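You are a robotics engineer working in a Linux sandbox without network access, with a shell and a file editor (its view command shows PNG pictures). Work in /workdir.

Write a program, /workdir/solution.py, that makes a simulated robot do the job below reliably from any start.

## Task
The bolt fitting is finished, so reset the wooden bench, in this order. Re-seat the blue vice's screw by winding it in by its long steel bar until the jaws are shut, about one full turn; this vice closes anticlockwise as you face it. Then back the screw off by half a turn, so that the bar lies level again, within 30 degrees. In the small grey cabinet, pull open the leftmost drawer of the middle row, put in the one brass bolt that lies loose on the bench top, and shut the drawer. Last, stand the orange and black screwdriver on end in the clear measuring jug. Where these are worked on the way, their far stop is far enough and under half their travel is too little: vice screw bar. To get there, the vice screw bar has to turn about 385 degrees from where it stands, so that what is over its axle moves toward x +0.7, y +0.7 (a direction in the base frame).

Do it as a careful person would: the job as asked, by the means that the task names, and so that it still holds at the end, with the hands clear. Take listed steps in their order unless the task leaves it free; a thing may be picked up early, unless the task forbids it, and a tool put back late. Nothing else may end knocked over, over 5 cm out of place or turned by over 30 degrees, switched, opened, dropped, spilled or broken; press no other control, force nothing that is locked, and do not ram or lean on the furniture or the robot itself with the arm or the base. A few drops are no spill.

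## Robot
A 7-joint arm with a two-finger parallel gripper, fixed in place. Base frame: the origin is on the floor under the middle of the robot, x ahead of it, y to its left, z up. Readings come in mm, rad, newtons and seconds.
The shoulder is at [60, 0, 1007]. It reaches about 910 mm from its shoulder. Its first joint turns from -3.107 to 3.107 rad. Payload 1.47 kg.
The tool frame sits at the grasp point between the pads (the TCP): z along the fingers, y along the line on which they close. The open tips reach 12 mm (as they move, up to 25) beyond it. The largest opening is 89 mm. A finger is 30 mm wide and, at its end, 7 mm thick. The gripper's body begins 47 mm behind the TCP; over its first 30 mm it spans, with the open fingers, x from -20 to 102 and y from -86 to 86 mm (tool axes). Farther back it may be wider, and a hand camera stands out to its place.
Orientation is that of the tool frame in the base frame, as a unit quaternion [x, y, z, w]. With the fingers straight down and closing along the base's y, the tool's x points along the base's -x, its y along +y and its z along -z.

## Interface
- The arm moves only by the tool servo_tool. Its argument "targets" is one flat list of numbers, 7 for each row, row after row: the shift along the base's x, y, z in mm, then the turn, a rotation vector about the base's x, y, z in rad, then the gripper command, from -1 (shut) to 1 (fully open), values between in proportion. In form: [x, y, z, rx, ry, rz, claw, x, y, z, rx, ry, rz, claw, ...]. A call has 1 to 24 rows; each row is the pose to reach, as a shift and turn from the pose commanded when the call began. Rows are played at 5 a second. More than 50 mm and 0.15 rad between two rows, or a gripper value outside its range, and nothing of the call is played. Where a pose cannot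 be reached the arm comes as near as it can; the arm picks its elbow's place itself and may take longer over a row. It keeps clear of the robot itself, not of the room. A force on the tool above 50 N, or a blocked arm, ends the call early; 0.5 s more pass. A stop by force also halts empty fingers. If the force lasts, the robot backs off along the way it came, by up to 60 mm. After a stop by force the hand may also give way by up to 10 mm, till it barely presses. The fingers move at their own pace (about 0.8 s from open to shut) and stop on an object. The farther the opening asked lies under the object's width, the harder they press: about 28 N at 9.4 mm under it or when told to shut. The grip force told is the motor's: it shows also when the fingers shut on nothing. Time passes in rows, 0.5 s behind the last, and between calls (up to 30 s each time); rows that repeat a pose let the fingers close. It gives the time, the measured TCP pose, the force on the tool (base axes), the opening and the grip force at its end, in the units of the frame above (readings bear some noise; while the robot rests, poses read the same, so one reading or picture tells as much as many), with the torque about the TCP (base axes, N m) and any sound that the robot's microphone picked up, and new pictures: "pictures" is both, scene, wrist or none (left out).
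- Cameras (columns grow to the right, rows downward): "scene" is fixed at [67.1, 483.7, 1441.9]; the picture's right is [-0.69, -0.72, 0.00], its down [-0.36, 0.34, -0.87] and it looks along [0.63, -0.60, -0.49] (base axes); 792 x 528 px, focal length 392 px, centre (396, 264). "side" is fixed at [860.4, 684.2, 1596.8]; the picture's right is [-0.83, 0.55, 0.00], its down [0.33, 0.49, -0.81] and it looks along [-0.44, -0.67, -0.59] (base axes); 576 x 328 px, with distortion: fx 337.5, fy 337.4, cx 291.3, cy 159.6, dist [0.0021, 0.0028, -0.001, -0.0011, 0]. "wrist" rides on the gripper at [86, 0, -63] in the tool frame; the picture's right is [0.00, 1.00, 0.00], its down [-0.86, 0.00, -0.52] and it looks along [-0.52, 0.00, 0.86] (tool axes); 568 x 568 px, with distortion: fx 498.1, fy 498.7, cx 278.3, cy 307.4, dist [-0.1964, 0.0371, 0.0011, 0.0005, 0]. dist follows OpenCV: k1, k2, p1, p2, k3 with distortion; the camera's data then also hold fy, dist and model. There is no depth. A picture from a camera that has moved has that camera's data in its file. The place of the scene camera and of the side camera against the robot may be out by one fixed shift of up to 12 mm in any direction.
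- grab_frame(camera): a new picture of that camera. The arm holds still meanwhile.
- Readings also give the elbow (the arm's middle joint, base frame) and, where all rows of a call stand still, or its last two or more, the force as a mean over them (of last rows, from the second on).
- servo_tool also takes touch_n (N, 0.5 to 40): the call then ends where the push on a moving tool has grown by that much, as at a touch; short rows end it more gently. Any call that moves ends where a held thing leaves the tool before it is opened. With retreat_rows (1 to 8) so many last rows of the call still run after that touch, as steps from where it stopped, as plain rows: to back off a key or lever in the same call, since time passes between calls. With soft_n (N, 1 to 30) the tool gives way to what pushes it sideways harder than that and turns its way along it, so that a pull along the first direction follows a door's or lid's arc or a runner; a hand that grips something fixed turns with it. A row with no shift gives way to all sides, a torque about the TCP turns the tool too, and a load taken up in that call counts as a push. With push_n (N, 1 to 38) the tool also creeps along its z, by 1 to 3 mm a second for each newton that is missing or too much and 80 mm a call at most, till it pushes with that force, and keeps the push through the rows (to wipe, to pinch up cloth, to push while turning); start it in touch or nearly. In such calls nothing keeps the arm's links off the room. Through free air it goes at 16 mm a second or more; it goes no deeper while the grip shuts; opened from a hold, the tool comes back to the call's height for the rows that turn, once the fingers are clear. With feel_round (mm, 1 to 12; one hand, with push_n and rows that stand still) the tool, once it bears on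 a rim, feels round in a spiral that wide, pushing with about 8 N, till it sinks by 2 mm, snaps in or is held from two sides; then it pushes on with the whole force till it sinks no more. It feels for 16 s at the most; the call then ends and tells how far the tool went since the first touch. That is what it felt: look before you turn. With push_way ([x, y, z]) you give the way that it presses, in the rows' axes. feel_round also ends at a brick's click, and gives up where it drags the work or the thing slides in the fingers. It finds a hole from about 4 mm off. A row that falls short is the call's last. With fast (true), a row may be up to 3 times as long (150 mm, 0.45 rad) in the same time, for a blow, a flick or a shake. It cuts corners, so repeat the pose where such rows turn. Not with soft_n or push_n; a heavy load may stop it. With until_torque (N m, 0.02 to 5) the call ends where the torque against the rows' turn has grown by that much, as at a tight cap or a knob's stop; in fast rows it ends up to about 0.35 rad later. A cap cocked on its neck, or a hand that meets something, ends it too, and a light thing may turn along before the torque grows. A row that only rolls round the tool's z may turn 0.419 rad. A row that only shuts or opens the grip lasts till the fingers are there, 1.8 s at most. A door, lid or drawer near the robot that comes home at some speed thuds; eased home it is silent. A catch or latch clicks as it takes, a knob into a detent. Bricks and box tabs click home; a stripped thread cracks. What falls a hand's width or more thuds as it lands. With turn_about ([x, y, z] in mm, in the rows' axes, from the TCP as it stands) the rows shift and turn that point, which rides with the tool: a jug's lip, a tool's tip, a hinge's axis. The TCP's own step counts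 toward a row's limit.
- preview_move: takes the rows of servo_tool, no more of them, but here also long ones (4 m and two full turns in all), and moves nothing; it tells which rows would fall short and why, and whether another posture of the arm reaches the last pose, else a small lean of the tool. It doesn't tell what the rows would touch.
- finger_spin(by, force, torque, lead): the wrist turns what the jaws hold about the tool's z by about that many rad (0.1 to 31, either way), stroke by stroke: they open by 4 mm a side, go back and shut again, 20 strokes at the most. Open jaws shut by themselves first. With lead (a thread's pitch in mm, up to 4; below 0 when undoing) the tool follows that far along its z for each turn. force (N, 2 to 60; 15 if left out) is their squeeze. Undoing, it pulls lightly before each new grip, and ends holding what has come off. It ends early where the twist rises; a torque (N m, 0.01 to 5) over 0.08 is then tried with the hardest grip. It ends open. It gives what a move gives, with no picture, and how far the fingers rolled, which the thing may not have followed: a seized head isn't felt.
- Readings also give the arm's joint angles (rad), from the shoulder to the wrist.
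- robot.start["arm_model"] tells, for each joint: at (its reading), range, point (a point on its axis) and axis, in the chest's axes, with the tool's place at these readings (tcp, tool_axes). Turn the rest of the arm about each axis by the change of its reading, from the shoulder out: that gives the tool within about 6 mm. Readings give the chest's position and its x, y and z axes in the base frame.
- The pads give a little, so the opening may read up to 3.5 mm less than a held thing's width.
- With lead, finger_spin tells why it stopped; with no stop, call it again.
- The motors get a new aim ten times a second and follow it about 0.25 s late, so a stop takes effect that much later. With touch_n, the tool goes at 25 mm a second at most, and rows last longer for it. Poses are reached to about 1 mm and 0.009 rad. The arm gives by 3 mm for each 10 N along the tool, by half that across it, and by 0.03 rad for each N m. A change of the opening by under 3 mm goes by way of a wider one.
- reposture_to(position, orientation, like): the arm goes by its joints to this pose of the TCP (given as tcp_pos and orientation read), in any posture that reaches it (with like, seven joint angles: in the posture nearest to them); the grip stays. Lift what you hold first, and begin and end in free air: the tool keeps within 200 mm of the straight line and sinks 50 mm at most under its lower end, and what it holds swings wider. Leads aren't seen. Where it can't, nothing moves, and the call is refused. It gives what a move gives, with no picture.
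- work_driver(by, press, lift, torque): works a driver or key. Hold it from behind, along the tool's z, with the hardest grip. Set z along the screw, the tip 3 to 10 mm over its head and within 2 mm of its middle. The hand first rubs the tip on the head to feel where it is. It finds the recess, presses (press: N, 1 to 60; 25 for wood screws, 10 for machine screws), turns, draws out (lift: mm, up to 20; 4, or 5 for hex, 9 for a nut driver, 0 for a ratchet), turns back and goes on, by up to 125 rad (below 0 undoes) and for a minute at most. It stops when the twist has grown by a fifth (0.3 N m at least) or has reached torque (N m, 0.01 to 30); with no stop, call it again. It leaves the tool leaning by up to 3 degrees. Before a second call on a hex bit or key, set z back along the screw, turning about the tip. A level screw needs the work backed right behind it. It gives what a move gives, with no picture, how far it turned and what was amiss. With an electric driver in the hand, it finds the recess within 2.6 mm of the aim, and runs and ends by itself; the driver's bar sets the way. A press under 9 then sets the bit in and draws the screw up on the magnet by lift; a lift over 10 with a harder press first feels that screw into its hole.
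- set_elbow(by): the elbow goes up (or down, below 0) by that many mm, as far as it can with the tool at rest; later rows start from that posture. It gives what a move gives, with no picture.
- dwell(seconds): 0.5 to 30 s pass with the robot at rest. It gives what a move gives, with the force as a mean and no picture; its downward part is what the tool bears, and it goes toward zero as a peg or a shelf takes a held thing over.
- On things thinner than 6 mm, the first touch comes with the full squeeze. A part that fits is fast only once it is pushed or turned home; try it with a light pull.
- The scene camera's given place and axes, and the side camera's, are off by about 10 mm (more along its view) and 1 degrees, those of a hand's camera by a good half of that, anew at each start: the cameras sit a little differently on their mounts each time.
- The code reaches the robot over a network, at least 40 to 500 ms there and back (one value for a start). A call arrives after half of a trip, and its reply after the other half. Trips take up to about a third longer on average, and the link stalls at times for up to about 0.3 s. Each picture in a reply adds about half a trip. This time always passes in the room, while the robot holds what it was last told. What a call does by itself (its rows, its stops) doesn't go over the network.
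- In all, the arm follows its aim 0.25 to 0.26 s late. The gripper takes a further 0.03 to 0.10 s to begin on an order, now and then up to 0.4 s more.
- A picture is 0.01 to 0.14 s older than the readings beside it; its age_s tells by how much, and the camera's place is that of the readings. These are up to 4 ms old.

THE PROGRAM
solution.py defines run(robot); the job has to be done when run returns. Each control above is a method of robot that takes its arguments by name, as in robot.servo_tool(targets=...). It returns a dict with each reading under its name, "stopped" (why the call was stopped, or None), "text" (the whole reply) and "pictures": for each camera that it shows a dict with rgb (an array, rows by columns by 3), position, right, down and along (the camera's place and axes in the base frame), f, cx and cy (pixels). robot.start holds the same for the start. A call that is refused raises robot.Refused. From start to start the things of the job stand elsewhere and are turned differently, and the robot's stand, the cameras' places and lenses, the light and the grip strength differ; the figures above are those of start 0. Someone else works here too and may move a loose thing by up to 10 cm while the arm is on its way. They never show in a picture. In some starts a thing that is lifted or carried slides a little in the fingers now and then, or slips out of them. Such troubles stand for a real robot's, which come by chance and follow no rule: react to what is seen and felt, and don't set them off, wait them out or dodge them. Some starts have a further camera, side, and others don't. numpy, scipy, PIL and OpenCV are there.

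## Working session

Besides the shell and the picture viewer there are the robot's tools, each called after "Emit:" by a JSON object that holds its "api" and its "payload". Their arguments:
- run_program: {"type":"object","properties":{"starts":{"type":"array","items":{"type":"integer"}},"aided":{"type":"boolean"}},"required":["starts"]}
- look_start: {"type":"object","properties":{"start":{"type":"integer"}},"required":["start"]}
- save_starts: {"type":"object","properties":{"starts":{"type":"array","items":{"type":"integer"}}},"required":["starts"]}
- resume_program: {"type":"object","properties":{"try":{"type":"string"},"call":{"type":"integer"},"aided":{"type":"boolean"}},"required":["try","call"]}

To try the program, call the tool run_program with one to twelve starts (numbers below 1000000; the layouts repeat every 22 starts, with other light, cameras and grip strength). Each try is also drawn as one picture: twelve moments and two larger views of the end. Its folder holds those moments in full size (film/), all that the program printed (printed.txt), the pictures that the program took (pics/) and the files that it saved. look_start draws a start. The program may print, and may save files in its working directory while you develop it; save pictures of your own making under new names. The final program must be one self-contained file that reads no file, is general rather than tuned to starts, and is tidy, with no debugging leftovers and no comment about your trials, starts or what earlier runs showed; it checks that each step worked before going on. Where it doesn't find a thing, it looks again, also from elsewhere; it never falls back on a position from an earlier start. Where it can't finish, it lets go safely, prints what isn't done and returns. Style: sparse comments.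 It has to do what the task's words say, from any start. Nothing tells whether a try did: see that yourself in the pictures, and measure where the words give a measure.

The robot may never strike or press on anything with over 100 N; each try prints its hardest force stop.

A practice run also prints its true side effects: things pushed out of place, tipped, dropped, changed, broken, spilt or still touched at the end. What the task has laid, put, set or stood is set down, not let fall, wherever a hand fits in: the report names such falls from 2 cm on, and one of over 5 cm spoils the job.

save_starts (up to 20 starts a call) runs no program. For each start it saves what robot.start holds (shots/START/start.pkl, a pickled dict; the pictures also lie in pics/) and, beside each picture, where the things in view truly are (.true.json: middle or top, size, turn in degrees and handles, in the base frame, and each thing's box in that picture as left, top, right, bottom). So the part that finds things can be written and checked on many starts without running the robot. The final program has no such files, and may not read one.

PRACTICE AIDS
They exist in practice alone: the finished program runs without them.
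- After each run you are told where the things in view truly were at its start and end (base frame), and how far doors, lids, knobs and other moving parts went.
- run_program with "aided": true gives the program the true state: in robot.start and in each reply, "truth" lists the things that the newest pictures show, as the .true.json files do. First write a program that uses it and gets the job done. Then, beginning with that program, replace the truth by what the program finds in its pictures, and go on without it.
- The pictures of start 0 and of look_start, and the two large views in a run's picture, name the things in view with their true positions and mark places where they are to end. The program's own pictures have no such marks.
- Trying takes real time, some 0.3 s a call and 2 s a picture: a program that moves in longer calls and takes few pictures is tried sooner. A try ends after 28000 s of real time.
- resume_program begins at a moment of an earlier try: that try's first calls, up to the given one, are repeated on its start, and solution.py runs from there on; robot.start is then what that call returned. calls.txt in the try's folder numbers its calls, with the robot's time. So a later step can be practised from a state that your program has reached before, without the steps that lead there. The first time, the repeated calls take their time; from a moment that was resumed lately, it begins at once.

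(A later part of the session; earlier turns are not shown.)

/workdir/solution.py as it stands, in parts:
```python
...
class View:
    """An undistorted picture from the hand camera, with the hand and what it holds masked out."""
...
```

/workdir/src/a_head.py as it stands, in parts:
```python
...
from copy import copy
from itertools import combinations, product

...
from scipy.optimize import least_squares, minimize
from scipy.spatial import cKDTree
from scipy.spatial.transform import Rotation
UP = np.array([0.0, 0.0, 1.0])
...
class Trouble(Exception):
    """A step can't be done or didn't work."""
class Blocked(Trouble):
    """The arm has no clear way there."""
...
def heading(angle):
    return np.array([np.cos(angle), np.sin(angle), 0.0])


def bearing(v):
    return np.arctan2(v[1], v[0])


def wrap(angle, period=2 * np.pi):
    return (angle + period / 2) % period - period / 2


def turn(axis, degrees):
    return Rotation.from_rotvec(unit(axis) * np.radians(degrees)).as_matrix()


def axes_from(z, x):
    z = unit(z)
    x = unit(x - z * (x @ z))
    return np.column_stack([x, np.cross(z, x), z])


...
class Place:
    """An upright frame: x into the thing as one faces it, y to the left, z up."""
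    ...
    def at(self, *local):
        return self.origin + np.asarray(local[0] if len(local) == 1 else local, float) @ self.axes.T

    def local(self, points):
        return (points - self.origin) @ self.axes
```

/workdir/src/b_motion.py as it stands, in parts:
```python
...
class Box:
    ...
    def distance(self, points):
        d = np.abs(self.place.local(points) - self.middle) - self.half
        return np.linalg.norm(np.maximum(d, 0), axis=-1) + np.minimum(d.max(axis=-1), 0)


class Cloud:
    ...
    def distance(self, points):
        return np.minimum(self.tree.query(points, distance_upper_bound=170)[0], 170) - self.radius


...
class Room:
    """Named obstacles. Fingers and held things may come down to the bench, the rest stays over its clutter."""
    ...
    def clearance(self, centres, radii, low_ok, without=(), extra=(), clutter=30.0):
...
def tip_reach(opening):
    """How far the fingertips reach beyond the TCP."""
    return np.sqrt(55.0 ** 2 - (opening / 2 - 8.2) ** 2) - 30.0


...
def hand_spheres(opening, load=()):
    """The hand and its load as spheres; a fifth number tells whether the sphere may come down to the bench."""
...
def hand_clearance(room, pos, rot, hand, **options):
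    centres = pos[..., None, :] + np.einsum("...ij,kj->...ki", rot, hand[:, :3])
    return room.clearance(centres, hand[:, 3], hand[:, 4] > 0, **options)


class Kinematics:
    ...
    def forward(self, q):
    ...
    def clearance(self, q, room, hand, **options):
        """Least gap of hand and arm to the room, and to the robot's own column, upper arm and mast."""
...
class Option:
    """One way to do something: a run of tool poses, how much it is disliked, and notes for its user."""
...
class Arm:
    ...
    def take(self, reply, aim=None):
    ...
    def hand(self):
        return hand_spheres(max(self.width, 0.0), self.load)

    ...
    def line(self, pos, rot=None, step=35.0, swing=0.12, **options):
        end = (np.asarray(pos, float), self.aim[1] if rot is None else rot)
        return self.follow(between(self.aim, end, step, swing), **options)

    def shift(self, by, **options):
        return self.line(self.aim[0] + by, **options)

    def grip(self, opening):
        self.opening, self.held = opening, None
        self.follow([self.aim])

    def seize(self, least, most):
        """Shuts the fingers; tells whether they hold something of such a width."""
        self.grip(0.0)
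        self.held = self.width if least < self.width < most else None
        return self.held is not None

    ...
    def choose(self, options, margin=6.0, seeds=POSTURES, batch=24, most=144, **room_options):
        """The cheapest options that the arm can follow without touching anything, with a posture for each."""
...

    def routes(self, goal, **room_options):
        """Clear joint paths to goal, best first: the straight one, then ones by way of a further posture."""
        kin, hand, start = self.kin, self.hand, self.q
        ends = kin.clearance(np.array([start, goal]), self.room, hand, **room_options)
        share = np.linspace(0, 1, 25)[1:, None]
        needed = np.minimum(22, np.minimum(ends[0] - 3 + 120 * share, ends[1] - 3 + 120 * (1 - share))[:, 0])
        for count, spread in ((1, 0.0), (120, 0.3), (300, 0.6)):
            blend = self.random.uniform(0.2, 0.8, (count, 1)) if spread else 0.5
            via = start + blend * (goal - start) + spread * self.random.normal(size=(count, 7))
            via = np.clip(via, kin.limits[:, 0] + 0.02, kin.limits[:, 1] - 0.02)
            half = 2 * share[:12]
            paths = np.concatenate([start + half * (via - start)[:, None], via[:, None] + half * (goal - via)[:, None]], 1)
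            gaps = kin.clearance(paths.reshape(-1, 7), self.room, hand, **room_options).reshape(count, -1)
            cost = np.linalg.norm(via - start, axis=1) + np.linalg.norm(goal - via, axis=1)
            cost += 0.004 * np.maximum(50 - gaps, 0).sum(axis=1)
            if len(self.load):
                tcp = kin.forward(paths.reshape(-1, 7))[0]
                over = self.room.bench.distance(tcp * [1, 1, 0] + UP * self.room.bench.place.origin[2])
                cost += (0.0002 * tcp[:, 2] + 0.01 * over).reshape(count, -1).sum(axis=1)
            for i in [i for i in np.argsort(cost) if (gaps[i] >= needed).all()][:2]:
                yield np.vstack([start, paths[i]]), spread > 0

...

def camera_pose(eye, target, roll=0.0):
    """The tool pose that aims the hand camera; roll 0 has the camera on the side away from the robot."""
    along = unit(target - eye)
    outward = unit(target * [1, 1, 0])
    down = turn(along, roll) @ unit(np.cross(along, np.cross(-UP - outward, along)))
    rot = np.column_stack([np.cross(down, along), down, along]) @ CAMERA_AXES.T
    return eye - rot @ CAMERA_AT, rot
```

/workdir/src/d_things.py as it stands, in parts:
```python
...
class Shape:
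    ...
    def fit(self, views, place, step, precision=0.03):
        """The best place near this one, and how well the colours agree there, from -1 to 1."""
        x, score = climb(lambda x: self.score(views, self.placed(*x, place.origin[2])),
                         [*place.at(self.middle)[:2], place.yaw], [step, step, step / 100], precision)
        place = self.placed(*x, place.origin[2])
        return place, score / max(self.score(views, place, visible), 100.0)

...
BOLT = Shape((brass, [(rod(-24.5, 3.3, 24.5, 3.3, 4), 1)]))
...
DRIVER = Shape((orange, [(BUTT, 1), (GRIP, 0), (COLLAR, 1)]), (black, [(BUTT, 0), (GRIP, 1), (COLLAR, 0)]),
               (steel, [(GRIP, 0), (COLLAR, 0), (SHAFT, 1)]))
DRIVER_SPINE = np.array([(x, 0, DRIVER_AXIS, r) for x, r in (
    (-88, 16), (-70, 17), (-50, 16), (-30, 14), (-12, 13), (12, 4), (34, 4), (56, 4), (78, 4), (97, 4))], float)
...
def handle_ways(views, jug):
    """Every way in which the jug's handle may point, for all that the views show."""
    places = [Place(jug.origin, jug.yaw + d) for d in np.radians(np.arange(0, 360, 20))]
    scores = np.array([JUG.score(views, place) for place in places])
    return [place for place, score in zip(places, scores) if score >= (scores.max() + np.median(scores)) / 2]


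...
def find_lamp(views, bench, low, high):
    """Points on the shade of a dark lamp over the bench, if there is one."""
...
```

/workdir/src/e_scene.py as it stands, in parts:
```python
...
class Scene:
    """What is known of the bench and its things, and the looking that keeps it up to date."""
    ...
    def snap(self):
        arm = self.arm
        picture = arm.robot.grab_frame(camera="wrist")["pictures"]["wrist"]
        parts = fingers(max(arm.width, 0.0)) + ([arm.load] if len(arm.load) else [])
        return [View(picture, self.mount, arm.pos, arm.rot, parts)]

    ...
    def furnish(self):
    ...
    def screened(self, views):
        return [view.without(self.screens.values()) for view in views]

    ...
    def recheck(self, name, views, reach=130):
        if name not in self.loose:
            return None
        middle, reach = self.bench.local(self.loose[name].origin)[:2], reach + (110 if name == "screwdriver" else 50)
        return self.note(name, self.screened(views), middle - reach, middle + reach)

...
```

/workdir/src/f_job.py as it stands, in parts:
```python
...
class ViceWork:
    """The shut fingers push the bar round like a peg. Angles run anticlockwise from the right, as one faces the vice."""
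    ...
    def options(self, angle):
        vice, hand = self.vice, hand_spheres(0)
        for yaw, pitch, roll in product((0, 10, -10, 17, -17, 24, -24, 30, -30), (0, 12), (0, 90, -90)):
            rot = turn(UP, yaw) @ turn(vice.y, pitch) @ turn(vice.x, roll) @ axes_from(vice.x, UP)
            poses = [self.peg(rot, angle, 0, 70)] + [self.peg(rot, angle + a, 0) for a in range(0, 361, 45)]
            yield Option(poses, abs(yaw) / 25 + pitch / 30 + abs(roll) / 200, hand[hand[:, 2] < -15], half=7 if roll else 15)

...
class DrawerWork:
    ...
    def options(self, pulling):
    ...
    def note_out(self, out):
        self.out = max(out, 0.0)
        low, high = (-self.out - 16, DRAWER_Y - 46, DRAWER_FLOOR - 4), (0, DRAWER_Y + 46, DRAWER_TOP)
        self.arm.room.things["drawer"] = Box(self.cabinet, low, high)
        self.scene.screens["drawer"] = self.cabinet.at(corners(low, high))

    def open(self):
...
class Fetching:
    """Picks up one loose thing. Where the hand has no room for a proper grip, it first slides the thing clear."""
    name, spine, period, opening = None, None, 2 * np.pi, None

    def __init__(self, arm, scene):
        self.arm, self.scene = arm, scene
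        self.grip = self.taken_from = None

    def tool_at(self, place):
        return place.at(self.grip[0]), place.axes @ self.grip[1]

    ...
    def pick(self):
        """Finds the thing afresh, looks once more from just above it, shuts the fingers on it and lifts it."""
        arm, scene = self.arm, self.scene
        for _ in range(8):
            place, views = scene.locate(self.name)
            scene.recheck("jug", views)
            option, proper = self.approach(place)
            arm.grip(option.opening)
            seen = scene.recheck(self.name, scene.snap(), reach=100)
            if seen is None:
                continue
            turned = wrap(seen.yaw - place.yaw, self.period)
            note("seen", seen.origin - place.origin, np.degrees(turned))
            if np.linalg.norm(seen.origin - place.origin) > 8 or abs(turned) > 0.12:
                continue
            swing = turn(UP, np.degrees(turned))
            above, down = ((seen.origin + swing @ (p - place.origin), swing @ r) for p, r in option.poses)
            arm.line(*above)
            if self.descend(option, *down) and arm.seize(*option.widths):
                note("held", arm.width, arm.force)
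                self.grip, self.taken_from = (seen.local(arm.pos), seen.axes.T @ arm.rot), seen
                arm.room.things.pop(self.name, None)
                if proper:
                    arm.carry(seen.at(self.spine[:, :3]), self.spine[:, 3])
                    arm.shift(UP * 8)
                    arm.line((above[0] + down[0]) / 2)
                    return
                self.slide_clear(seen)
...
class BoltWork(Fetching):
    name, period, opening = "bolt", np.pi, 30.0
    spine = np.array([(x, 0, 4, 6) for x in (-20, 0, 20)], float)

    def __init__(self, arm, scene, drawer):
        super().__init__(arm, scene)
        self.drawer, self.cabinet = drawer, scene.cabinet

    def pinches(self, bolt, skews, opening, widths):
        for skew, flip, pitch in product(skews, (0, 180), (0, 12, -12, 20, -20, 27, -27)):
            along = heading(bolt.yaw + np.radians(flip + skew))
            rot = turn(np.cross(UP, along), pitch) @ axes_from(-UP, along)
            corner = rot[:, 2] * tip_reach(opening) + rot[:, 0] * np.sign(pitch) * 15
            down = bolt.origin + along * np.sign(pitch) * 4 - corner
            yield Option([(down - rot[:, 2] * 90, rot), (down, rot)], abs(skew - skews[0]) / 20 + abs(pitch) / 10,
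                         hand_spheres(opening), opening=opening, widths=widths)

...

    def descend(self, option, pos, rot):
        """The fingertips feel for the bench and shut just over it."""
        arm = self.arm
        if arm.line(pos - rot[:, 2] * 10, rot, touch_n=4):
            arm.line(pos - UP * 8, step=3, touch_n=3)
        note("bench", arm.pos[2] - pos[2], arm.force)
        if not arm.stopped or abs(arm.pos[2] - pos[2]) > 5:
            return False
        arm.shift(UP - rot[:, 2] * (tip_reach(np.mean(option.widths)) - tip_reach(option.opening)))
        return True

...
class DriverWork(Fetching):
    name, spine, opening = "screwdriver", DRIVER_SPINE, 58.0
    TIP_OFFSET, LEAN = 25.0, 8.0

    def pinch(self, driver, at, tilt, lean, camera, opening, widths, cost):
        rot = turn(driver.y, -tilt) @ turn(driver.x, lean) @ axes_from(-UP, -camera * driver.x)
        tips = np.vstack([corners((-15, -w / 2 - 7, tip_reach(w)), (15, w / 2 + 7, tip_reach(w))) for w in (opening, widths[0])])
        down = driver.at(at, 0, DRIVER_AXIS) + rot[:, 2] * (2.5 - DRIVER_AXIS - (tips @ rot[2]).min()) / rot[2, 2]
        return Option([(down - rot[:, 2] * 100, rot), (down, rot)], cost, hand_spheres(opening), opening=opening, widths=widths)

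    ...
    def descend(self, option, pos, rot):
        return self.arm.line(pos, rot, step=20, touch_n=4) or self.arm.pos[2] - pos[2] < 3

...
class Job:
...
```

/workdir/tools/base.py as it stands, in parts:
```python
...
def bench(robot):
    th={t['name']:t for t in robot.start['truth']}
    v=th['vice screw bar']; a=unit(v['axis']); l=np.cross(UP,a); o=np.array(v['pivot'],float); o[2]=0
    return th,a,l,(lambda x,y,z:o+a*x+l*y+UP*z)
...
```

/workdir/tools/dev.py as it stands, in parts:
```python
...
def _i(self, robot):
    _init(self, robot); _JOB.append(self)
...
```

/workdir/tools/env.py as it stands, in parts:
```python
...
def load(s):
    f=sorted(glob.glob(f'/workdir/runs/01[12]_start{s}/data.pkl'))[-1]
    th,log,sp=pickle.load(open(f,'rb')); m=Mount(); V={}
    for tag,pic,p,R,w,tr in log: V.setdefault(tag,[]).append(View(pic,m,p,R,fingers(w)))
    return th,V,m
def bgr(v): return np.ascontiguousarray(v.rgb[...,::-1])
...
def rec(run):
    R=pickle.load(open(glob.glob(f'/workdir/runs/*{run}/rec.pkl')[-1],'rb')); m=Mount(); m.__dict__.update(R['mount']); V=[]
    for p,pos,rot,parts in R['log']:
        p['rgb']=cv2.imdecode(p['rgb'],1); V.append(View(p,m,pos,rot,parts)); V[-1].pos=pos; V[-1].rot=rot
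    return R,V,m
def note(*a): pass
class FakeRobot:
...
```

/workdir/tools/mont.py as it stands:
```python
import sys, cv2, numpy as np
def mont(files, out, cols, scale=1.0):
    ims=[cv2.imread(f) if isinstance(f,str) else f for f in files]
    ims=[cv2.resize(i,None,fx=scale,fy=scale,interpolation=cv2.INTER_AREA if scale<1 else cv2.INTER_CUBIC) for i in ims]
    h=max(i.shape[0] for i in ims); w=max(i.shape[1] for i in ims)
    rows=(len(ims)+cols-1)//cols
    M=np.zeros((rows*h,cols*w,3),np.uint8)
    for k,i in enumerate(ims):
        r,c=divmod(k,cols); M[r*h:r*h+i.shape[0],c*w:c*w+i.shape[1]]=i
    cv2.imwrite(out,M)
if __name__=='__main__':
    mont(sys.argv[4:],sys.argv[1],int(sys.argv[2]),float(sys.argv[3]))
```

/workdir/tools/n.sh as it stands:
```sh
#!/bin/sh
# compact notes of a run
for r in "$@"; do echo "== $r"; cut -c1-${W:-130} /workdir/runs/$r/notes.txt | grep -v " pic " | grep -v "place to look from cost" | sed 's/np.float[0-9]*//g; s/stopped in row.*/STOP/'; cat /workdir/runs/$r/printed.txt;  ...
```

Emit:
{"api": "run_program", "payload": {"starts": [50,52,58,45]}}

```text
start 50: the program ran to its end; ended at 172 s after 80 calls; force stops 0; side effects: none; picture: runs/015_start50/film.png
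truly, at the start (base frame, mm): vice screw bar middle [673.0, 303.0, 886.0], turned to 385.0 degrees (shut 0.0, open 200.0); middle left small parts cabinet drawer middle [777.0, -330.0, 977.0], slid to 0.0 (shut 0.0, open 125.0); brass bolt middle [668.0, -3.0, 844.0], turned -45.0 degrees; middle left small parts cabinet drawer inside top [778.0, -331.0, 949.0], turned -135.0 degrees; cross screwdriver middle [499.0, -103.0, 855.0], turned 102.0 degrees; measuring jug middle [744.0, 38.0, 912.0], turned -46.0 degrees; orange oilstone middle [289.0, -331.0, 859.0], turned -41.0 degrees; top third small parts cabinet drawer middle [640.0, -468.0, 1074.0], slid to 0.0 (shut 0.0, open 125.0); blank brass plaque middle [458.0, -359.0, 841.0], turned -37.0 degrees; top second small parts cabinet drawer middle [708.0, -399.0, 1074.0], slid to 0.0 (shut 0.0, open 125.0); top right small parts cabinet drawer middle [571.0, -536.0, 1074.0], slid to 0.0 (shut 0.0, open 125.0)
truly, at the end (base frame, mm): vice screw bar middle [675.0, 301.0, 886.0], turned to 182.2 degrees (shut 0.0, open 200.0); middle left small parts cabinet drawer middle [691.0, -244.0, 977.0], slid to 122.0 (shut 0.0, open 125.0); brass bolt middle [662.0, 21.0, 844.0], turned -41.0 degrees; middle left small parts cabinet drawer inside top [692.0, -245.0, 949.0], turned -135.0 degrees; cross screwdriver middle [499.0, -103.0, 855.0], turned 102.0 degrees; measuring jug middle [744.0, 38.0, 912.0], turned -46.0 degrees; brass bolt middle [696.0, -233.0, 953.0], turned -47.0 degrees; brass bolt middle [676.0, -253.0, 953.0], turned -47.0 degrees
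truly, parts that move: vice screw bar turns from 0 (shut) to 200 (open) degrees: 385 at the start, -0 to 385 on the way, 182.2 at the end; middle left small parts cabinet drawer slides from 0 (shut) to 125 (open) mm: 0 at the start, 0 to 122.1 on the way, 122 at the end; top third small parts cabinet drawer slides from 0 (shut) to 125 (open) mm: 0 at the start, 0 to 0 on the way, 0 at the end; top second small parts cabinet drawer slides from 0 (shut) to 125 (open) mm: 0 at the start, 0 to 0 on the way, 0 at the end; top right small parts cabinet drawer slides from 0 (shut) to 125 (open) mm: 0 at the start, 0 to 0 on the way, 0 at the end; top left small parts cabinet drawer slides from 0 (shut) to 125 (open) mm: 0 at the start, 0 to 0 on the way, 0 at the end; vice jaw slides from 0 (shut) to 80 (open) mm: 6.4 at the start, -0 to 6.4 on the way, 3 at the end; middle second small parts cabinet drawer slides from 0 (shut) to 125 (open) mm: 0 at the start, 0 to 0 on the way, 0 at the end
Stopped: no clear way to the bolt. Not done: putting the bolt in; shutting the drawer; standing the screwdriver in the jug.

start 52: the program ran to its end; ended at 343 s after 168 calls; force stops 0; side effects: none; picture: runs/015_start52/film.png
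truly, at the start (base frame, mm): vice screw bar middle [567.0, 268.0, 886.0], turned to 385.0 degrees (shut 0.0, open 200.0); middle left small parts cabinet drawer middle [671.0, -366.0, 977.0], slid to 0.0 (shut 0.0, open 125.0); brass bolt middle [562.0, -38.0, 844.0], turned -45.0 degrees; middle left small parts cabinet drawer inside top [672.0, -367.0, 949.0], turned -135.0 degrees; cross screwdriver middle [506.0, -267.0, 855.0], turned 150.0 degrees; measuring jug middle [689.0, -109.0, 912.0], turned -45.0 degrees; vice jaw middle [619.0, 215.0, 910.0], slid to 6.4 (shut 0.0, open 80.0)
truly, at the end (base frame, mm): vice screw bar middle [569.0, 266.0, 886.0], turned to 182.1 degrees (shut 0.0, open 200.0); middle left small parts cabinet drawer middle [671.0, -366.0, 977.0], slid to -0.0 (shut 0.0, open 125.0); brass bolt middle [642.0, -330.0, 953.0], turned -44.0 degrees; middle left small parts cabinet drawer inside top [672.0, -367.0, 949.0], turned -135.0 degrees; cross screwdriver middle [506.0, -267.0, 855.0], turned 150.0 degrees; measuring jug middle [689.0, -109.0, 912.0], turned -45.0 degrees; top left small parts cabinet drawer middle [671.0, -366.0, 1074.0], slid to 0.0 (shut 0.0, open 125.0)
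truly, parts that move: vice screw bar turns from 0 (shut) to 200 (open) degrees: 385 at the start, -0 to 385 on the way, 182.1 at the end; middle left small parts cabinet drawer slides from 0 (shut) to 125 (open) mm: 0 at the start, 0 to 120.7 on the way, -0 at the end; vice jaw slides from 0 (shut) to 80 (open) mm: 6.4 at the start, 0 to 6.4 on the way, 3 at the end; top left small parts cabinet drawer slides from 0 (shut) to 125 (open) mm: 0 at the start, 0 to 0 on the way, 0 at the end; top second small parts cabinet drawer slides from 0 (shut) to 125 (open) mm: 0 at the start, 0 to 0 on the way, 0 at the end; top third small parts cabinet drawer slides from 0 (shut) to 125 (open) mm: 0 at the start, 0 to 0 on the way, 0 at the end; top right small parts cabinet drawer slides from 0 (shut) to 125 (open) mm: 0 at the start, 0 to 0 on the way, 0 at the end; middle third small parts cabinet drawer slides from 0 (shut) to 125 (open) mm: 0 at the start, 0 to 0 on the way, 0 at the end
Stopped: the screwdriver can't be gripped. Not done: standing the screwdriver in the jug.

start 58: the program ran to its end; ended at 340 s after 154 calls; force stops 0; side effects: none; picture: runs/015_start58/film.png
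truly, at the start (base frame, mm): vice screw bar middle [567.0, 339.0, 886.0], turned to 385.0 degrees (shut 0.0, open 200.0); middle left small parts cabinet drawer middle [671.0, -295.0, 977.0], slid to 0.0 (shut 0.0, open 125.0); brass bolt middle [562.0, 33.0, 844.0], turned -45.0 degrees; cross screwdriver middle [613.0, -112.0, 855.0], turned 132.0 degrees; measuring jug middle [689.0, -38.0, 912.0], turned -45.0 degrees
truly, at the end (base frame, mm): vice screw bar middle [569.0, 336.0, 886.0], turned to 181.7 degrees (shut 0.0, open 200.0); middle left small parts cabinet drawer middle [671.0, -295.0, 977.0], slid to -0.0 (shut 0.0, open 125.0); brass bolt middle [636.0, -264.0, 953.0], turned -44.0 degrees; middle left small parts cabinet drawer inside top [672.0, -296.0, 949.0], turned -135.0 degrees; cross screwdriver middle [613.0, -112.0, 855.0], turned 132.0 degrees; measuring jug middle [689.0, -38.0, 912.0], turned -45.0 degrees
truly, parts that move: vice screw bar turns from 0 (shut) to 200 (open) degrees: 385 at the start, -0 to 385 on the way, 181.7 at the end; middle left small parts cabinet drawer slides from 0 (shut) to 125 (open) mm: 0 at the start, 0 to 120.5 on the way, -0 at the end; top left small parts cabinet drawer slides from 0 (shut) to 125 (open) mm: 0 at the start, 0 to 0 on the way, 0 at the end; top second small parts cabinet drawer slides from 0 (shut) to 125 (open) mm: 0 at the start, 0 to 0 on the way, 0 at the end; top third small parts cabinet drawer slides from 0 (shut) to 125 (open) mm: 0 at the start, 0 to 0 on the way, 0 at the end; top right small parts cabinet drawer slides from 0 (shut) to 125 (open) mm: 0 at the start, 0 to 0 on the way, 0 at the end; middle third small parts cabinet drawer slides from 0 (shut)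 to 125 (open) mm: 0 at the start, 0 to 0 on the way, 0 at the end; middle right small parts cabinet drawer slides from 0 (shut) to 125 (open) mm: 0 at the start, 0 to 0 on the way, 0 at the end
Stopped: the screwdriver can't be gripped. Not done: standing the screwdriver in the jug.

start 45: the program ran to its end; ended at 171 s after 69 calls; force stops 0; side effects: none; picture: runs/015_start45/film.png
truly, at the start (base frame, mm): vice screw bar middle [311.0, 240.0, 886.0], turned to 385.0 degrees (shut 0.0, open 200.0); middle left small parts cabinet drawer middle [833.0, -134.0, 977.0], slid to 0.0 (shut 0.0, open 125.0); brass bolt middle [524.0, 20.0, 844.0], turned 0.0 degrees; middle left small parts cabinet drawer inside top [834.0, -134.0, 949.0], turned -90.0 degrees; cross screwdriver middle [441.0, -143.0, 855.0], turned -70.0 degrees; measuring jug middle [797.0, -7.0, 914.0], turned 179.0 degrees; vice jaw middle [386.0, 240.0, 910.0], slid to 6.4 (shut 0.0, open 80.0)
truly, at the end (base frame, mm): vice screw bar middle [315.0, 240.0, 886.0], turned to 172.2 degrees (shut 0.0, open 200.0); middle left small parts cabinet drawer middle [833.0, -134.0, 977.0], slid to 0.0 (shut 0.0, open 125.0); brass bolt middle [524.0, 20.0, 844.0], turned 0.0 degrees; middle left small parts cabinet drawer inside top [834.0, -134.0, 949.0], turned -90.0 degrees; cross screwdriver middle [441.0, -143.0, 855.0], turned -70.0 degrees; measuring jug middle [797.0, -7.0, 914.0], turned 179.0 degrees; top left small parts cabinet drawer middle [833.0, -134.0, 1074.0], slid to 0.0 (shut 0.0, open 125.0)
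truly, parts that move: vice screw bar turns from 0 (shut) to 200 (open) degrees: 385 at the start, -0 to 385 on the way, 172.2 at the end; middle left small parts cabinet drawer slides from 0 (shut) to 125 (open) mm: 0 at the start, 0 to 0 on the way, 0 at the end; vice jaw slides from 0 (shut) to 80 (open) mm: 6.4 at the start, -0 to 6.4 on the way, 2.9 at the end; top left small parts cabinet drawer slides from 0 (shut) to 125 (open) mm: 0 at the start, 0 to 0 on the way, 0 at the end; top second small parts cabinet drawer slides from 0 (shut) to 125 (open) mm: 0 at the start, 0 to 0 on the way, 0 at the end; top third small parts cabinet drawer slides from 0 (shut) to 125 (open) mm: 0 at the start, 0 to 0 on the way, 0 at the end; middle second small parts cabinet drawer slides from 0 (shut) to 125 (open) mm: 0 at the start, 0 to 0 on the way, 0 at the end; middle third small parts cabinet drawer slides from 0 (shut) to 125 (open) mm: 0 at the start, 0 to 0 on the way, 0 at the end
Stopped: no clear way to the drawer. Not done: opening the drawer; putting the bolt in; shutting the drawer; standing the screwdriver in the jug.
```

```bash
cd /workdir; tools/n.sh 015_start50 | tail -12;  tools/n.sh 015_start52 | sed -n '/brass/,$p' | head -24; tools/n.sh 015_start58 | sed -n '/brass/,$p' | head -14; tools/n.sh 015_start45
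```

```text
148/215 reach the bolt no clear way to the bolt
151/218 reach the bolt cost 2.7 3.7 gap 13.3 [-0.1  0.2 -0.1  1.9  0.6  0.8  1.8]
152/221 find bolt [669.1  -3.2 841. ] -41.2 ((1.0), (0.75))
152/221 seen [ 0.8 -0.1  0. ] 3.3
159/227 bench -0.3 [-0.2 -0.3 -0.5]
161/230 not lifted 0.0 [-0.2 -1.2  2.9]
167/238 find bolt [662.5  20.1 841. ] -40.2 ((1.0), (0.7))
167/238 find jug [732.6  48.3 841. ] 317.8 [(1.31)]
169/239 reach the bolt no clear way to the bolt
169/239 reach the bolt no clear way to the bolt
171/243 end (array([683.3, 292.7, 841. ]), -0.782408058022783) (array([ 623.1, -380.8,  841. ]), -0.7840865817409941)
Stopped: no clear way to the bolt. Not done: putting the bolt in; shutting the drawer; standing the screwdriver in the jug.
195/268 brass 557.0 820.0
202/274 reach the drawer cost 0.0 2.0 gap 5.1 [ 0.   0.1  0.   2.7  0.9 -1.1 -0.3]
209/283 face 1.7 [-4.1  2.5  0.8] STOP
214/289 find jug [679.1 -98.2 840.7] 315.5 [(1.43)]
219/296 find screwdriver [ 507.1 -266.9  840.7] 149.8 ((1.29), (0.81))
219/296 find jug [681.  -98.9 840.7] 319.5 [(1.87)]
221/297 reach the screwdriver no clear way to the screwdriver
228/304 reach the screwdriver cost 0.5 1.7 gap 14.5 [-0.5  0.1 -0.   2.   0.   1.1 -0. ]
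230/307 find screwdriver None None ((1.29), (0.81))
237/315 find screwdriver [ 506.9 -267.   840.7] 149.8 ((1.29), (0.81))
237/316 find jug [680.9 -99.2 840.7] 319.6 [(1.85)]
239/317 reach the screwdriver no clear way to the screwdriver
246/324 reach the screwdriver cost 0.5 1.7 gap 14.5 [-0.5  0.1 -0.   2.   0.   1.1 -0. ]
248/327 find screwdriver None None ((1.29), (0.81))
255/335 find screwdriver [ 507.1 -267.   840.7] 149.8 ((1.32), (0.81))
255/336 find jug [681.2 -99.1 840.7] 319.5 [(1.85)]
256/337 reach the screwdriver no clear way to the screwdriver
263/345 reach the screwdriver cost 0.5 1.7 gap 14.5 [-0.5  0.1 -0.   2.   0.   1.1 -0. ]
265/347 find screwdriver None None ((1.32), (0.81))
272/356 find screwdriver [ 506.8 -267.   840.7] 149.7 ((1.31), (0.81))
272/356 find jug [680.9 -99.1 840.7] 319.3 [(1.84)]
273/357 reach the screwdriver no clear way to the screwdriver
282/366 reach the screwdriver cost 0.5 1.7 gap 14.5 [-0.5  0.1 -0.   2.   0.   1.1 -0. ]
283/368 find screwdriver None None ((1.31), (0.81))
219/288 brass 577.0 821.0
226/294 reach the drawer cost 0.0 1.9 gap 5.1 [ 0.3  0.1 -0.   2.7  1.2 -1.2 -0.3]
234/303 face -0.1 [-1.5  1.3  0.4] STOP
239/311 find jug [677.1 -26.2 840.9] 315.5 [(1.41)]
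244/317 find screwdriver [ 611.7 -111.   840.9] 132.8 ((1.35), (0.8))
244/317 find jug [677.5 -27.3 840.9] 318.8 [(1.16), (1.16), (0.26), np.fl
246/319 reach the screwdriver no clear way to the screwdriver
252/323 reach the screwdriver cost 1.3 2.5 gap 9.4 [-0.1  0.1 -0.   1.9  0.   1.1  0.7]
254/327 find screwdriver None None ((1.35), (0.8))
257/331 find screwdriver [ 611.8 -111.   840.9] 133.2 ((1.28), (0.8))
257/332 find jug [677.6 -27.3 840.9] 318.5 [(1.16), (1.16), (0.24), np.fl
260/333 reach the screwdriver no clear way to the screwdriver
264/338 reach the screwdriver cost 1.3 2.4 gap 10.0 [-0.1  0.1 -0.   1.9  0.   1.1  0.7]
266/341 find screwdriver None None ((1.28), (0.8))
== 015_start45
40/68 find jug [813.3  -7.8 840.8] 179.0 [(1.52)]
59/101 find bolt [525.5  19.5 840.7] -0.5 ((1.0), (0.71))
59/105 find screwdriver [ 441.4 -143.6  840.7] 290.8 ((1.12), (0.69))
59/108 find jug [814.   -7.6 840.7] 179.5 [(1.46)]
80/129 bar 25.5 15.0
88/138 reach the vice's bar cost 1.4 2.8 gap 11.9 [ 1.7  0.2  0.   2.4 -1.   1.8 -2. ]
111/166 stop 521.5 527.6 [-0.5 -0.2  1.9]
134/193 bar 18.0 13.3
140/201 reach the vice's bar cost 1.4 2.8 gap 12.1 [ 1.7  0.2  0.   2.5 -1.   1.8 -2. ]
155/218 bar -7.5 15.0
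157/226 reach the drawer no clear way to the drawer
171/240 end (array([327. , 239.1, 840.7]), 0.002232279925062781) (array([ 759.3, -280.3,  840.7]), -0.001301232593628249)
Stopped: no clear way to the drawer. Not done: opening the drawer; putting the bolt in; shutting the drawer; standing the screwdriver in the jug.
```

```bash
cd /workdir; grep -B1 -E "find screwdriver None" runs/015_start52/notes.txt | head -2;  grep -B1 -E "find screwdriver None" runs/015_start58/notes.txt | head -2; grep -B2 -A6 "seen" runs/015_start50/notes.txt | grep pic; cat > tools/pics.py <<'E'
exec(open('/workdir/tools/env.py').read())
ims=[]
for a in sys.argv[1:]:
    if not a.isdigit(): R,V,m=rec(a); continue
    v=V[int(a)]; im=bgr(v); c,_=cv2.findContours(v.valid,cv2.RETR_LIST,cv2.CHAIN_APPROX_SIMPLE); cv2.drawContours(im,c,-1,(0,255,0),1); cv2.putText(im,a,(10,40),0,1.2,(0,0,255),2); ims.append(cv2.resize(im,(400,400),interpolation=cv2.INTER_AREA))
n=4 if len(ims)>3 else len(ims)
while len(ims)%n: ims.append(ims[0]*0)
cv2.imwrite('/workdir/view/a.png',np.vstack([np.hstack(ims[k:k+n]) for k in range(0,len(ims),n)]))
E
python tools/pics.py 015_start52 21 015_start58 21 015_start50 17 18
```

```text
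230/307 pic 21
230/307 find screwdriver None None (np.float32(1.29), np.float64(0.81))
254/327 pic 21
254/327 find screwdriver None None (np.float32(1.35), np.float64(0.8))
152/221 pic 17
167/238 pic 18
```

View /workdir/view/a.png

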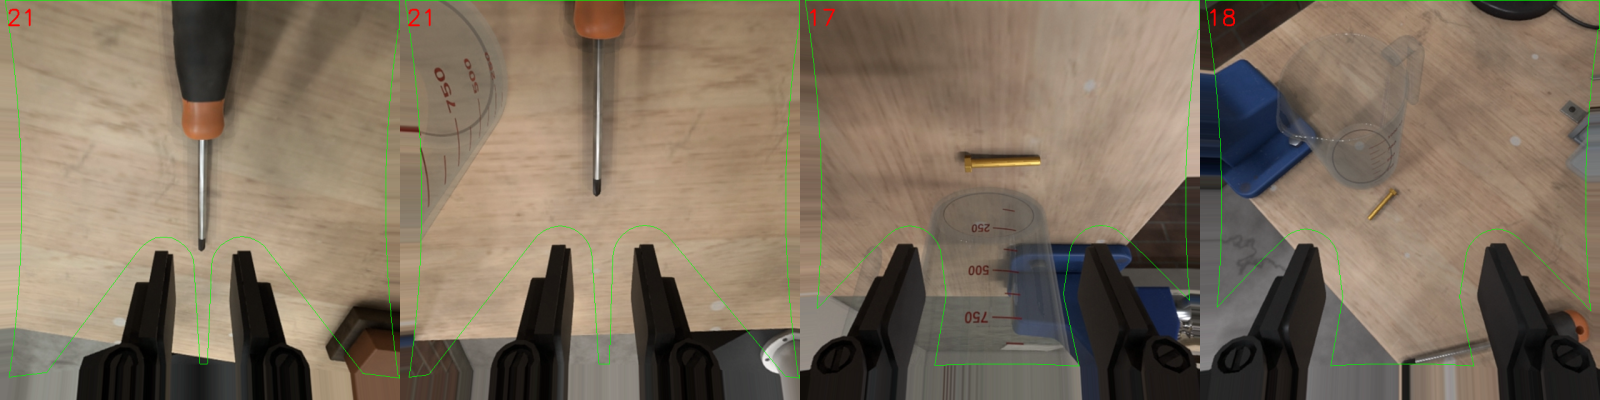

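```bash
cd /workdir; cat >> tools/env.py <<'E'
def scene_of(run,start,n=13):
    R,V,m=rec(run); arm=Arm(FakeRobot(start),Room()); sc=Scene(arm); sc.mount=m; sc.vice,sc.cabinet=Place(*R['vice']),Place(*R['cabinet']); sc.furnish()
    shade=find_lamp(V[:n],sc.bench,(140,sc.low[1],250),(*sc.high,500))
    if shade is not None: arm.room.things['lamp']=Cloud(np.vstack([shade+sc.bench.x*d for d in range(0,300,15)]),6)
    sc.overview=sc.screened(V[:n])
    for name in sc.FINDERS: sc.note(name,sc.overview,sc.low,sc.high)
    arm.q=np.array([bearing(sc.bench.at(140,-200,0)),0,0,1.8,0,1,0.])
    return arm,sc,V
def why(arm,o,without=()):
    out=[]
    for pos,rot in o.poses:
        c=pos+o.hand[:,:3]@rot.T
        g={n:(t.distance(c)-o.hand[:,3]) for n,t in arm.room.things.items() if n not in without}
        n=min(g,key=lambda n:g[n].min()); out+=[n,round(g[n].min()),o.hand[g[n].argmin(),:4].round()]
    return out
E
cat > /tmp/t16.py <<'E'
exec(open('/workdir/tools/env.py').read())
arm,sc,V=scene_of('015_start45',1); D=DrawerWork(arm,sc)
print(len(handle_ways(sc.overview,sc.loose['jug'])), sc.vice.local(sc.loose['jug'].origin))
O=list(D.options(True))
for o in O: print(*why(arm,o))
F=arm.choose(O,2); print([(o.cost,o.gap,o.q) for o in F])
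arm.q=np.array([1.7,0.2,0,2.4,-1,1.8,-2]); arm.width=72
for o in F: print(arm.kin.clearance(np.array([arm.q,o.q]),arm.room,arm.hand),len(list(arm.routes(o.q))))
E
python /tmp/t16.py; tail -22 runs/015_start45/calls.txt | cut -c1-260; grep reach runs/015_start45/notes.txt | tail -3
```

```text
1 [ 486.7 -248.     0. ]
cabinet 30 [10. 40. 12.  5.] cabinet 5 [10. 40. 12.  5.] screwdriver 100 [   0.    0. -247.   55.]
cabinet 30 [10. 40. 12.  5.] cabinet 5 [10. 40. 12.  5.] screwdriver 87 [ -38.    0. -120.   18.]
cabinet 31 [10. 40. 12.  5.] cabinet 6 [10. 40. 12.  5.] screwdriver 100 [   0.    0. -247.   55.]
cabinet 30 [-10. -40.  12.   5.] cabinet 5 [-10. -40.  12.   5.] screwdriver 46 [ 92.   0. -73.  21.]
cabinet 31 [-10. -40.  12.   5.] cabinet 6 [-10. -40.  12.   5.] screwdriver 64 [ 92.   0. -73.  21.]
cabinet 31 [-10. -40.  12.   5.] cabinet 6 [-10. -40.  12.   5.] screwdriver 86 [ 92.   0. -73.  21.]
[(0.0, np.float64(5.1237243569579505), array([-0.39,  0.44,  0.  ,  2.2 , -0.51, -0.85,  0.25])), (0.35, np.float64(5.5089522399134125), array([-0.41,  0.36,  0.  ,  2.18, -0.64, -0.66,  0.37])), (0.35, np.float64(4.647205848508122), array([-0.37,  0.53,  0.  ,  2.18, -0.43, -1.03,  0.18])), (1.0, np.float64(5.1237243569579505), array([-0.22,  0.21, -0.03,  2.05,  2.6 ,  0.47,  0.43])), (1.65, np.float64(5.762095778224136), array([-0.38,  0.32, -0.06,  2.11, -0.91, -0.51, -2.5 ])), (2.25, np.float64(6.044160264027596), array([-0.15,  0.2 , -0.  ,  2.02,  1.13,  0.12,  1.92]))]
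[29.49 30.12] 0
[29.49 30.51] 1
[29.49 23.56] 1
[29.49 30.12] 2
[29.49 30.76] 0
[29.49 31.04] 1
47 122.2 s servo_tool
48 127.1 s servo_tool
49 128.8 s servo_tool
50 129.9 s servo_tool
51 132.6 s reposture_to
52 134.2 s reposture_to
53 134.4 s grab_frame
54 135.5 s servo_tool
55 138.8 s reposture_to
56 140.2 s reposture_to
57 143.8 s servo_tool
58 148.3 s servo_tool
59 150.0 s servo_tool
60 151.1 s servo_tool
61 153.9 s reposture_to
62 155.3 s reposture_to
63 155.5 s grab_frame
64 157.4 s servo_tool
65 167.3 s reposture_to
66 168.6 s reposture_to
67 171.1 s reposture_to
68 171.3 s grab_frame
155/217 reach a place to look from cost 0.7 1.5 gap 100.0 [ 1.   1.   1.2  2.4 -1.   2.6 -2.6]
157/226 reach the drawer no clear way to the drawer
171/238 reach a place to look from cost 0.7 1.6 gap 100.0 [-0.1 -0.8 -0.1  2.2  0.   1.  -0.1]
```

```bash
cd /workdir; python - <<'E'
p='src/a_head.py'; s=open(p).read()
s=s.replace("from itertools import combinations, product","from itertools import combinations, islice, product")
s=s.replace("from scipy.spatial import cKDTree","from scipy.sparse.csgraph import dijkstra\nfrom scipy.spatial import cKDTree")
open(p,'w').write(s)
p='src/b_motion.py'; s=open(p).read()
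old=s[s.index('    def routes('):s.index('def camera_pose(')]
new='''    def routes(self, goal):
        """Clear runs of postures to goal, from ever larger random roadmaps; a load keeps over the bench if it can."""
        kin, room, hand, ends = self.kin, self.room, self.hand, np.array([self.q, goal])
        tight = kin.clearance(ends, room, hand) - 3

        def spare(q):
            flat = q.reshape(-1, 7)
            needed = np.minimum(22, (tight + 50 * np.linalg.norm(flat[:, None] - ends, axis=-1)).min(axis=1))
            gap = kin.clearance(flat, room, hand) - needed
            if len(self.load) and count < 300:
                place = room.bench.place.local(kin.forward(np.vstack([ends, flat]))[0])
                gap = np.minimum(gap, place[2:, 0] - min(40, place[:2, 0].min() - 15))
                gap = np.minimum(gap, place[:2, 2].max() + 110 - place[2:, 2])
            return gap.reshape(q.shape[:-1])

        for count, spread in ((0, 0.0), (90, 0.4), (200, 0.6), (320, 0.8)):
            blend = np.clip(self.random.uniform(-0.2, 1.2, (count, 1)), 0, 1)
            scatter = spread * self.random.uniform(0.3, 1, (count, 1)) * self.random.normal(size=(count, 7))
            nodes = np.vstack([ends, np.clip(self.q + blend * (goal - self.q) + scatter, kin.low, kin.high)])
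            gaps = np.maximum(spare(nodes), np.r_[1, 1, np.full(count, -1)])
            nodes, toll = nodes[gaps > 0], 0.2 + 0.015 * np.maximum(30 - gaps[gaps > 0], 0)
            cost = np.linalg.norm(nodes[:, None] - nodes, axis=-1) + toll + toll[:, None]
            for end in (0, 1):
                blocked = (spare(np.linspace(nodes[end], nodes, 8)[1:]) < 0).any(axis=0)
                cost[end, blocked] = cost[blocked, end] = np.inf
            for _ in range(80):
                onward, path = dijkstra(cost, indices=1, return_predecessors=True)[1], [0]
                if onward[0] < 0:
                    break
                while path[-1] != 1:
                    path.append(onward[path[-1]])
                bad = [(a, b) for a, b in zip(path, path[1:]) if spare(joint_line(nodes[a], nodes[b])).min() < 0]
                if not bad:
                    yield nodes[path]
                for a, b in bad or [path[:2]]:
                    cost[a, b] = cost[b, a] = np.inf

    def hops(self, route):
        """Splits a route into moves along which the tool stays near a straight line."""
        for start, end in zip(route, route[1:]):
            path, here = joint_line(start, end), 0
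            tcp = self.kin.forward(path)[0]
            while here < len(path) - 1:
                for there in range(len(path) - 1, here, -1):
                    part = tcp[here:there + 1]
                    bulge = np.linalg.norm(part - np.linspace(part[0], part[-1], len(part)), axis=1).max()
                    if bulge < 80 and part[:, 2].min() > min(part[0, 2], part[-1, 2]) - 25:
                        break
                here = there
                yield path[there]

    def travel(self, option):
        """Goes through free air to the option's first pose, in its posture."""
        for _ in range(3):
            before = self.reply
            for route in islice(self.routes(option.q), 3):
                stops = np.array(list(self.hops(route)))
                poses = list(zip(*self.kin.forward(stops)[:2]))[:-1] + [option.poses[0]]
                with suppress(self.robot.Refused):
                    for q, (pos, rot) in zip(stops, poses):
                        self.take(self.robot.reposture_to(
                            position=[float(v) for v in pos], like=[float(v) for v in q],
                            orientation=[float(v) for v in Rotation.from_matrix(rot).as_quat()]), (pos, rot))
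                        if self.stopped:
                            raise Trouble("the arm was stopped on its way: " + self.stopped)
                    return True
                note("refused")
                if self.reply is not before:
                    break
            else:
                break
        return False

    def reach(self, options, what, margin=6.0, **room_options):
        """Goes to the start of the best of these options and returns it."""
        for option in self.choose(options, margin, **room_options)[:4]:
            if self.travel(option):
                return option
        raise Blocked("no clear way to " + what)


def joint_line(start, end):
    sweep = np.abs(end - start) @ [700, 700, 500, 550, 250, 300, 150]
    return np.linspace(start, end, int(sweep / 60) + 3)


'''
s=s.replace(old,new); open(p,'w').write(s)

p='src/f_job.py'; s=open(p).read()
s=s.replace('name, spine, period, opening = None, None, 2 * np.pi, None','name = shape = spine = opening = None')
s=s.replace('name, period, opening = "bolt", np.pi, 30.0','name, shape, opening = "bolt", BOLT, 30.0')
s=s.replace('name, spine, opening = "screwdriver", DRIVER_SPINE, 58.0','name, shape, spine, opening = "screwdriver", DRIVER, DRIVER_SPINE, 58.0')
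s=s.replace('''            seen = scene.recheck(self.name, scene.snap(), reach=100)
            if seen is None:
                continue
            turned = wrap(seen.yaw - place.yaw, self.period)
            note("seen", seen.origin - place.origin, np.degrees(turned))
            if np.linalg.norm(seen.origin - place.origin) > 8 or abs(turned) > 0.12:
                continue
''','''            seen, share = self.shape.fit(scene.screened(scene.snap()), place, 2, 0.05)
            turned = seen.yaw - place.yaw
            note("seen", seen.origin - place.origin, np.degrees(turned), round(share, 2))
            if share < 0.4 or np.linalg.norm(seen.origin - place.origin) > 8 or abs(turned) > 0.15:
                continue
''')
old=s[s.index('    def pinches('):s.index('    def descend(self, option, pos, rot):\n        """The fingertips')]
new='''    def pinches(self, bolt, ways, widths):
        """The fingers' lowest corners come down beside the bolt; each way is a skew, an opening and a cost."""
        for (skew, opening, cost), flip, pitch in product(ways, (0, 180), (0, 12, -12, 20, -20, 27, -27)):
            along = heading(bolt.yaw + np.radians(flip + skew))
            rot = turn(np.cross(UP, along), pitch) @ axes_from(-UP, along)
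            corner = rot[:, 2] * tip_reach(opening) + rot[:, 0] * np.sign(pitch) * 15
            down = bolt.origin + along * np.sign(pitch) * np.interp(abs(pitch), (12, 27), (6, 1)) - corner
            yield Option([(down - rot[:, 2] * 90, rot), (down, rot)], cost + abs(pitch) / 10,
                         hand_spheres(opening), opening=opening, widths=widths)

    def grips(self, bolt):
        return self.pinches(bolt, [(s, 26 + abs(s) / 3, abs(s) / 12) for s in (0, 18, -18, 35, -35)], (3, 12))

    def holds(self, bolt):
        """End to end."""
        return self.pinches(bolt, [(90, 66.0, 0)], (42, 55))

'''
s=s.replace(old,new)
open(p,'w').write(s)
E
cat > /tmp/t16.py <<'E'
exec(open('/workdir/tools/env.py').read())
arm,sc,V=scene_of('015_start45',1); D=DrawerWork(arm,sc)
O=list(D.options(True)); F=arm.choose(O,2)
arm.q=np.array([1.,1.,1.2,2.4,-1.,2.6,-2.6]); arm.width=72
for o in F[:4]:
    t=time.time(); r=next(arm.routes(o.q),None); print(None if r is None else (len(r),len(list(arm.hops(r)))),round(time.time()-t,1))
arm,sc,V=scene_of('015_start50',6); D=DrawerWork(arm,sc); D.note_out(120); W=BoltWork(arm,sc,D); P=sc.loose['bolt']
print(sc.vice.local(P.origin),sc.vice.local(sc.loose['jug'].origin))
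for s in (35,45,55,65):
  for sg in (1,-1):
    G=[(hand_clearance(arm.room,*o.poses[1],o.hand,clutter=12),o) for o in W.pinches(P,[(s*sg,26+s/3,0)],0)]; g,o=max(G,key=lambda x:x[0]); print(s*sg,round(g),o.cost,why(arm,o)[3:])
E
python /tmp/t16.py
```

```text
None 4.3
(4, 5) 3.6
(4, 5) 1.9
(5, 6) 0.3
[ 198.7  -220.14    0.  ] [ 207.27 -137.23    0.  ]
35 -2 2.0 ['jug', -2, array([-8., 26.,  6.,  7.])]
-35 -3 2.7 ['jug', -3, array([ -8., -26.,   6.,   7.])]
45 -1 2.0 ['jug', -1, array([-10.,  24.,  19.,   5.])]
-45 -3 2.7 ['jug', -3, array([-10., -24.,  19.,   5.])]
55 0 2.0 ['jug', 0, array([-38.,   0., -95.,  18.])]
-55 -3 2.0 ['jug', -3, array([-10., -26.,  18.,   5.])]
65 4 2.7 ['jug', 4, array([-10.,  28.,  18.,   5.])]
-65 -1 2.0 ['jug', -1, array([-10., -28.,  18.,   5.])]
```

```bash
cd /workdir; python - <<'E'
p='src/f_job.py'; s=open(p).read()
s=s.replace('''            if self.descend(option, *down) and arm.seize(*option.widths):
''','''            if self.descend(option, *down) and arm.seize(*option.widths, 0 if proper else option.widths[0]):
''')
s=s.replace('''        arm.shift(UP - rot[:, 2] * (tip_reach(np.mean(option.widths)) - tip_reach(option.opening)))''',
'''        arm.shift(UP * 0.5 - rot[:, 2] * (tip_reach(option.widths[0] + 3) - tip_reach(option.opening)))''')
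s=s.replace("[(90, 66.0, 0)], (42, 55))","[(90, 66.0, 0)], (45, 55))")
open(p,'w').write(s)
p='src/b_motion.py'; s=open(p).read()
s=s.replace('''    def seize(self, least, most):
        """Shuts the fingers; tells whether they hold something of such a width."""
        self.grip(0.0)
''','''    def seize(self, least, most, opening=0.0):
        """Shuts the fingers; tells whether they hold something of such a width."""
        self.grip(opening)
''')
open(p,'w').write(s)
E
cat > tools/resume.py <<'E'

def _resumed(run_dir, layout, body):
    import glob
    def _init2(self, robot):
        base = pickle.load(open('/workdir/shots/%d/start.pkl' % layout, 'rb'))
        for k in ('arm_model',):
            if k not in robot.start: robot.start[k] = base[k]
        _i(self, robot)
    def work(self):
        R = pickle.load(open('/workdir/runs/%s/rec.pkl' % run_dir, 'rb')); sc = self.scene; sc.mount.__dict__.update(R['mount']); V = []
        for p, pos, rot, parts in R['log'][:13]:
            p['rgb'] = cv2.imdecode(p['rgb'], 1); V.append(View(p, sc.mount, pos, rot, parts))
        sc.vice, sc.cabinet = Place(*R['vice']), Place(*R['cabinet']); sc.furnish()
        shade = find_lamp(V, sc.bench, (140, sc.low[1], 250), (*sc.high, 500))
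        if shade is not None: sc.room.things['lamp'] = Cloud(np.vstack([shade + sc.bench.x * d for d in range(0, 300, 15)]), 6)
        sc.overview = sc.screened(V)
        for name in sc.FINDERS: sc.note(name, sc.overview, sc.low, sc.high)
        arm, scene = self.arm, sc
        vice, drawer = ViceWork(arm, scene), DrawerWork(arm, scene)
        bolt, driver = self.fetching = BoltWork(arm, scene, drawer), DriverWork(arm, scene)
        exec(body, globals(), locals())
    Job.__init__, Job.work = _init2, work
E
cat > tools/rb.sh <<'E'
#!/bin/sh
# rb.sh run layout body
cd /workdir; cat src/*.py tools/dev.py tools/resume.py > solution.py; printf '_resumed("%s", %s, """%s""")\n' "$1" "$2" "$3" >> solution.py
E
chmod +x tools/rb.sh; grep -n "pulled\|pic 15\|pic 16" runs/015_start50/notes.txt; awk '$2>128 && $2<150' runs/015_start50/calls.txt | tr '\n' ';'; tools/rb.sh 015_start50 6 "drawer.note_out(122); drawer.home=0.4; bolt.stow()"
```

```text
42:137/199 pulled 121.1 55.4 [-2.9 -1.3  0.2]
44:144/209 pic 15
46:147/213 pic 16
53 129.2 s servo_tool;54 130.0 s servo_tool;55 131.7 s servo_tool;56 137.2 s servo_tool;57 138.2 s servo_tool;58 139.2 s servo_tool;59 140.2 s servo_tool;60 142.6 s reposture_to;61 144.9 s reposture_to;62 145.0 s grab_frame;63 147.0 s reposture_to;64 147.1 s grab_frame;65 148.7 s servo_tool;
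```

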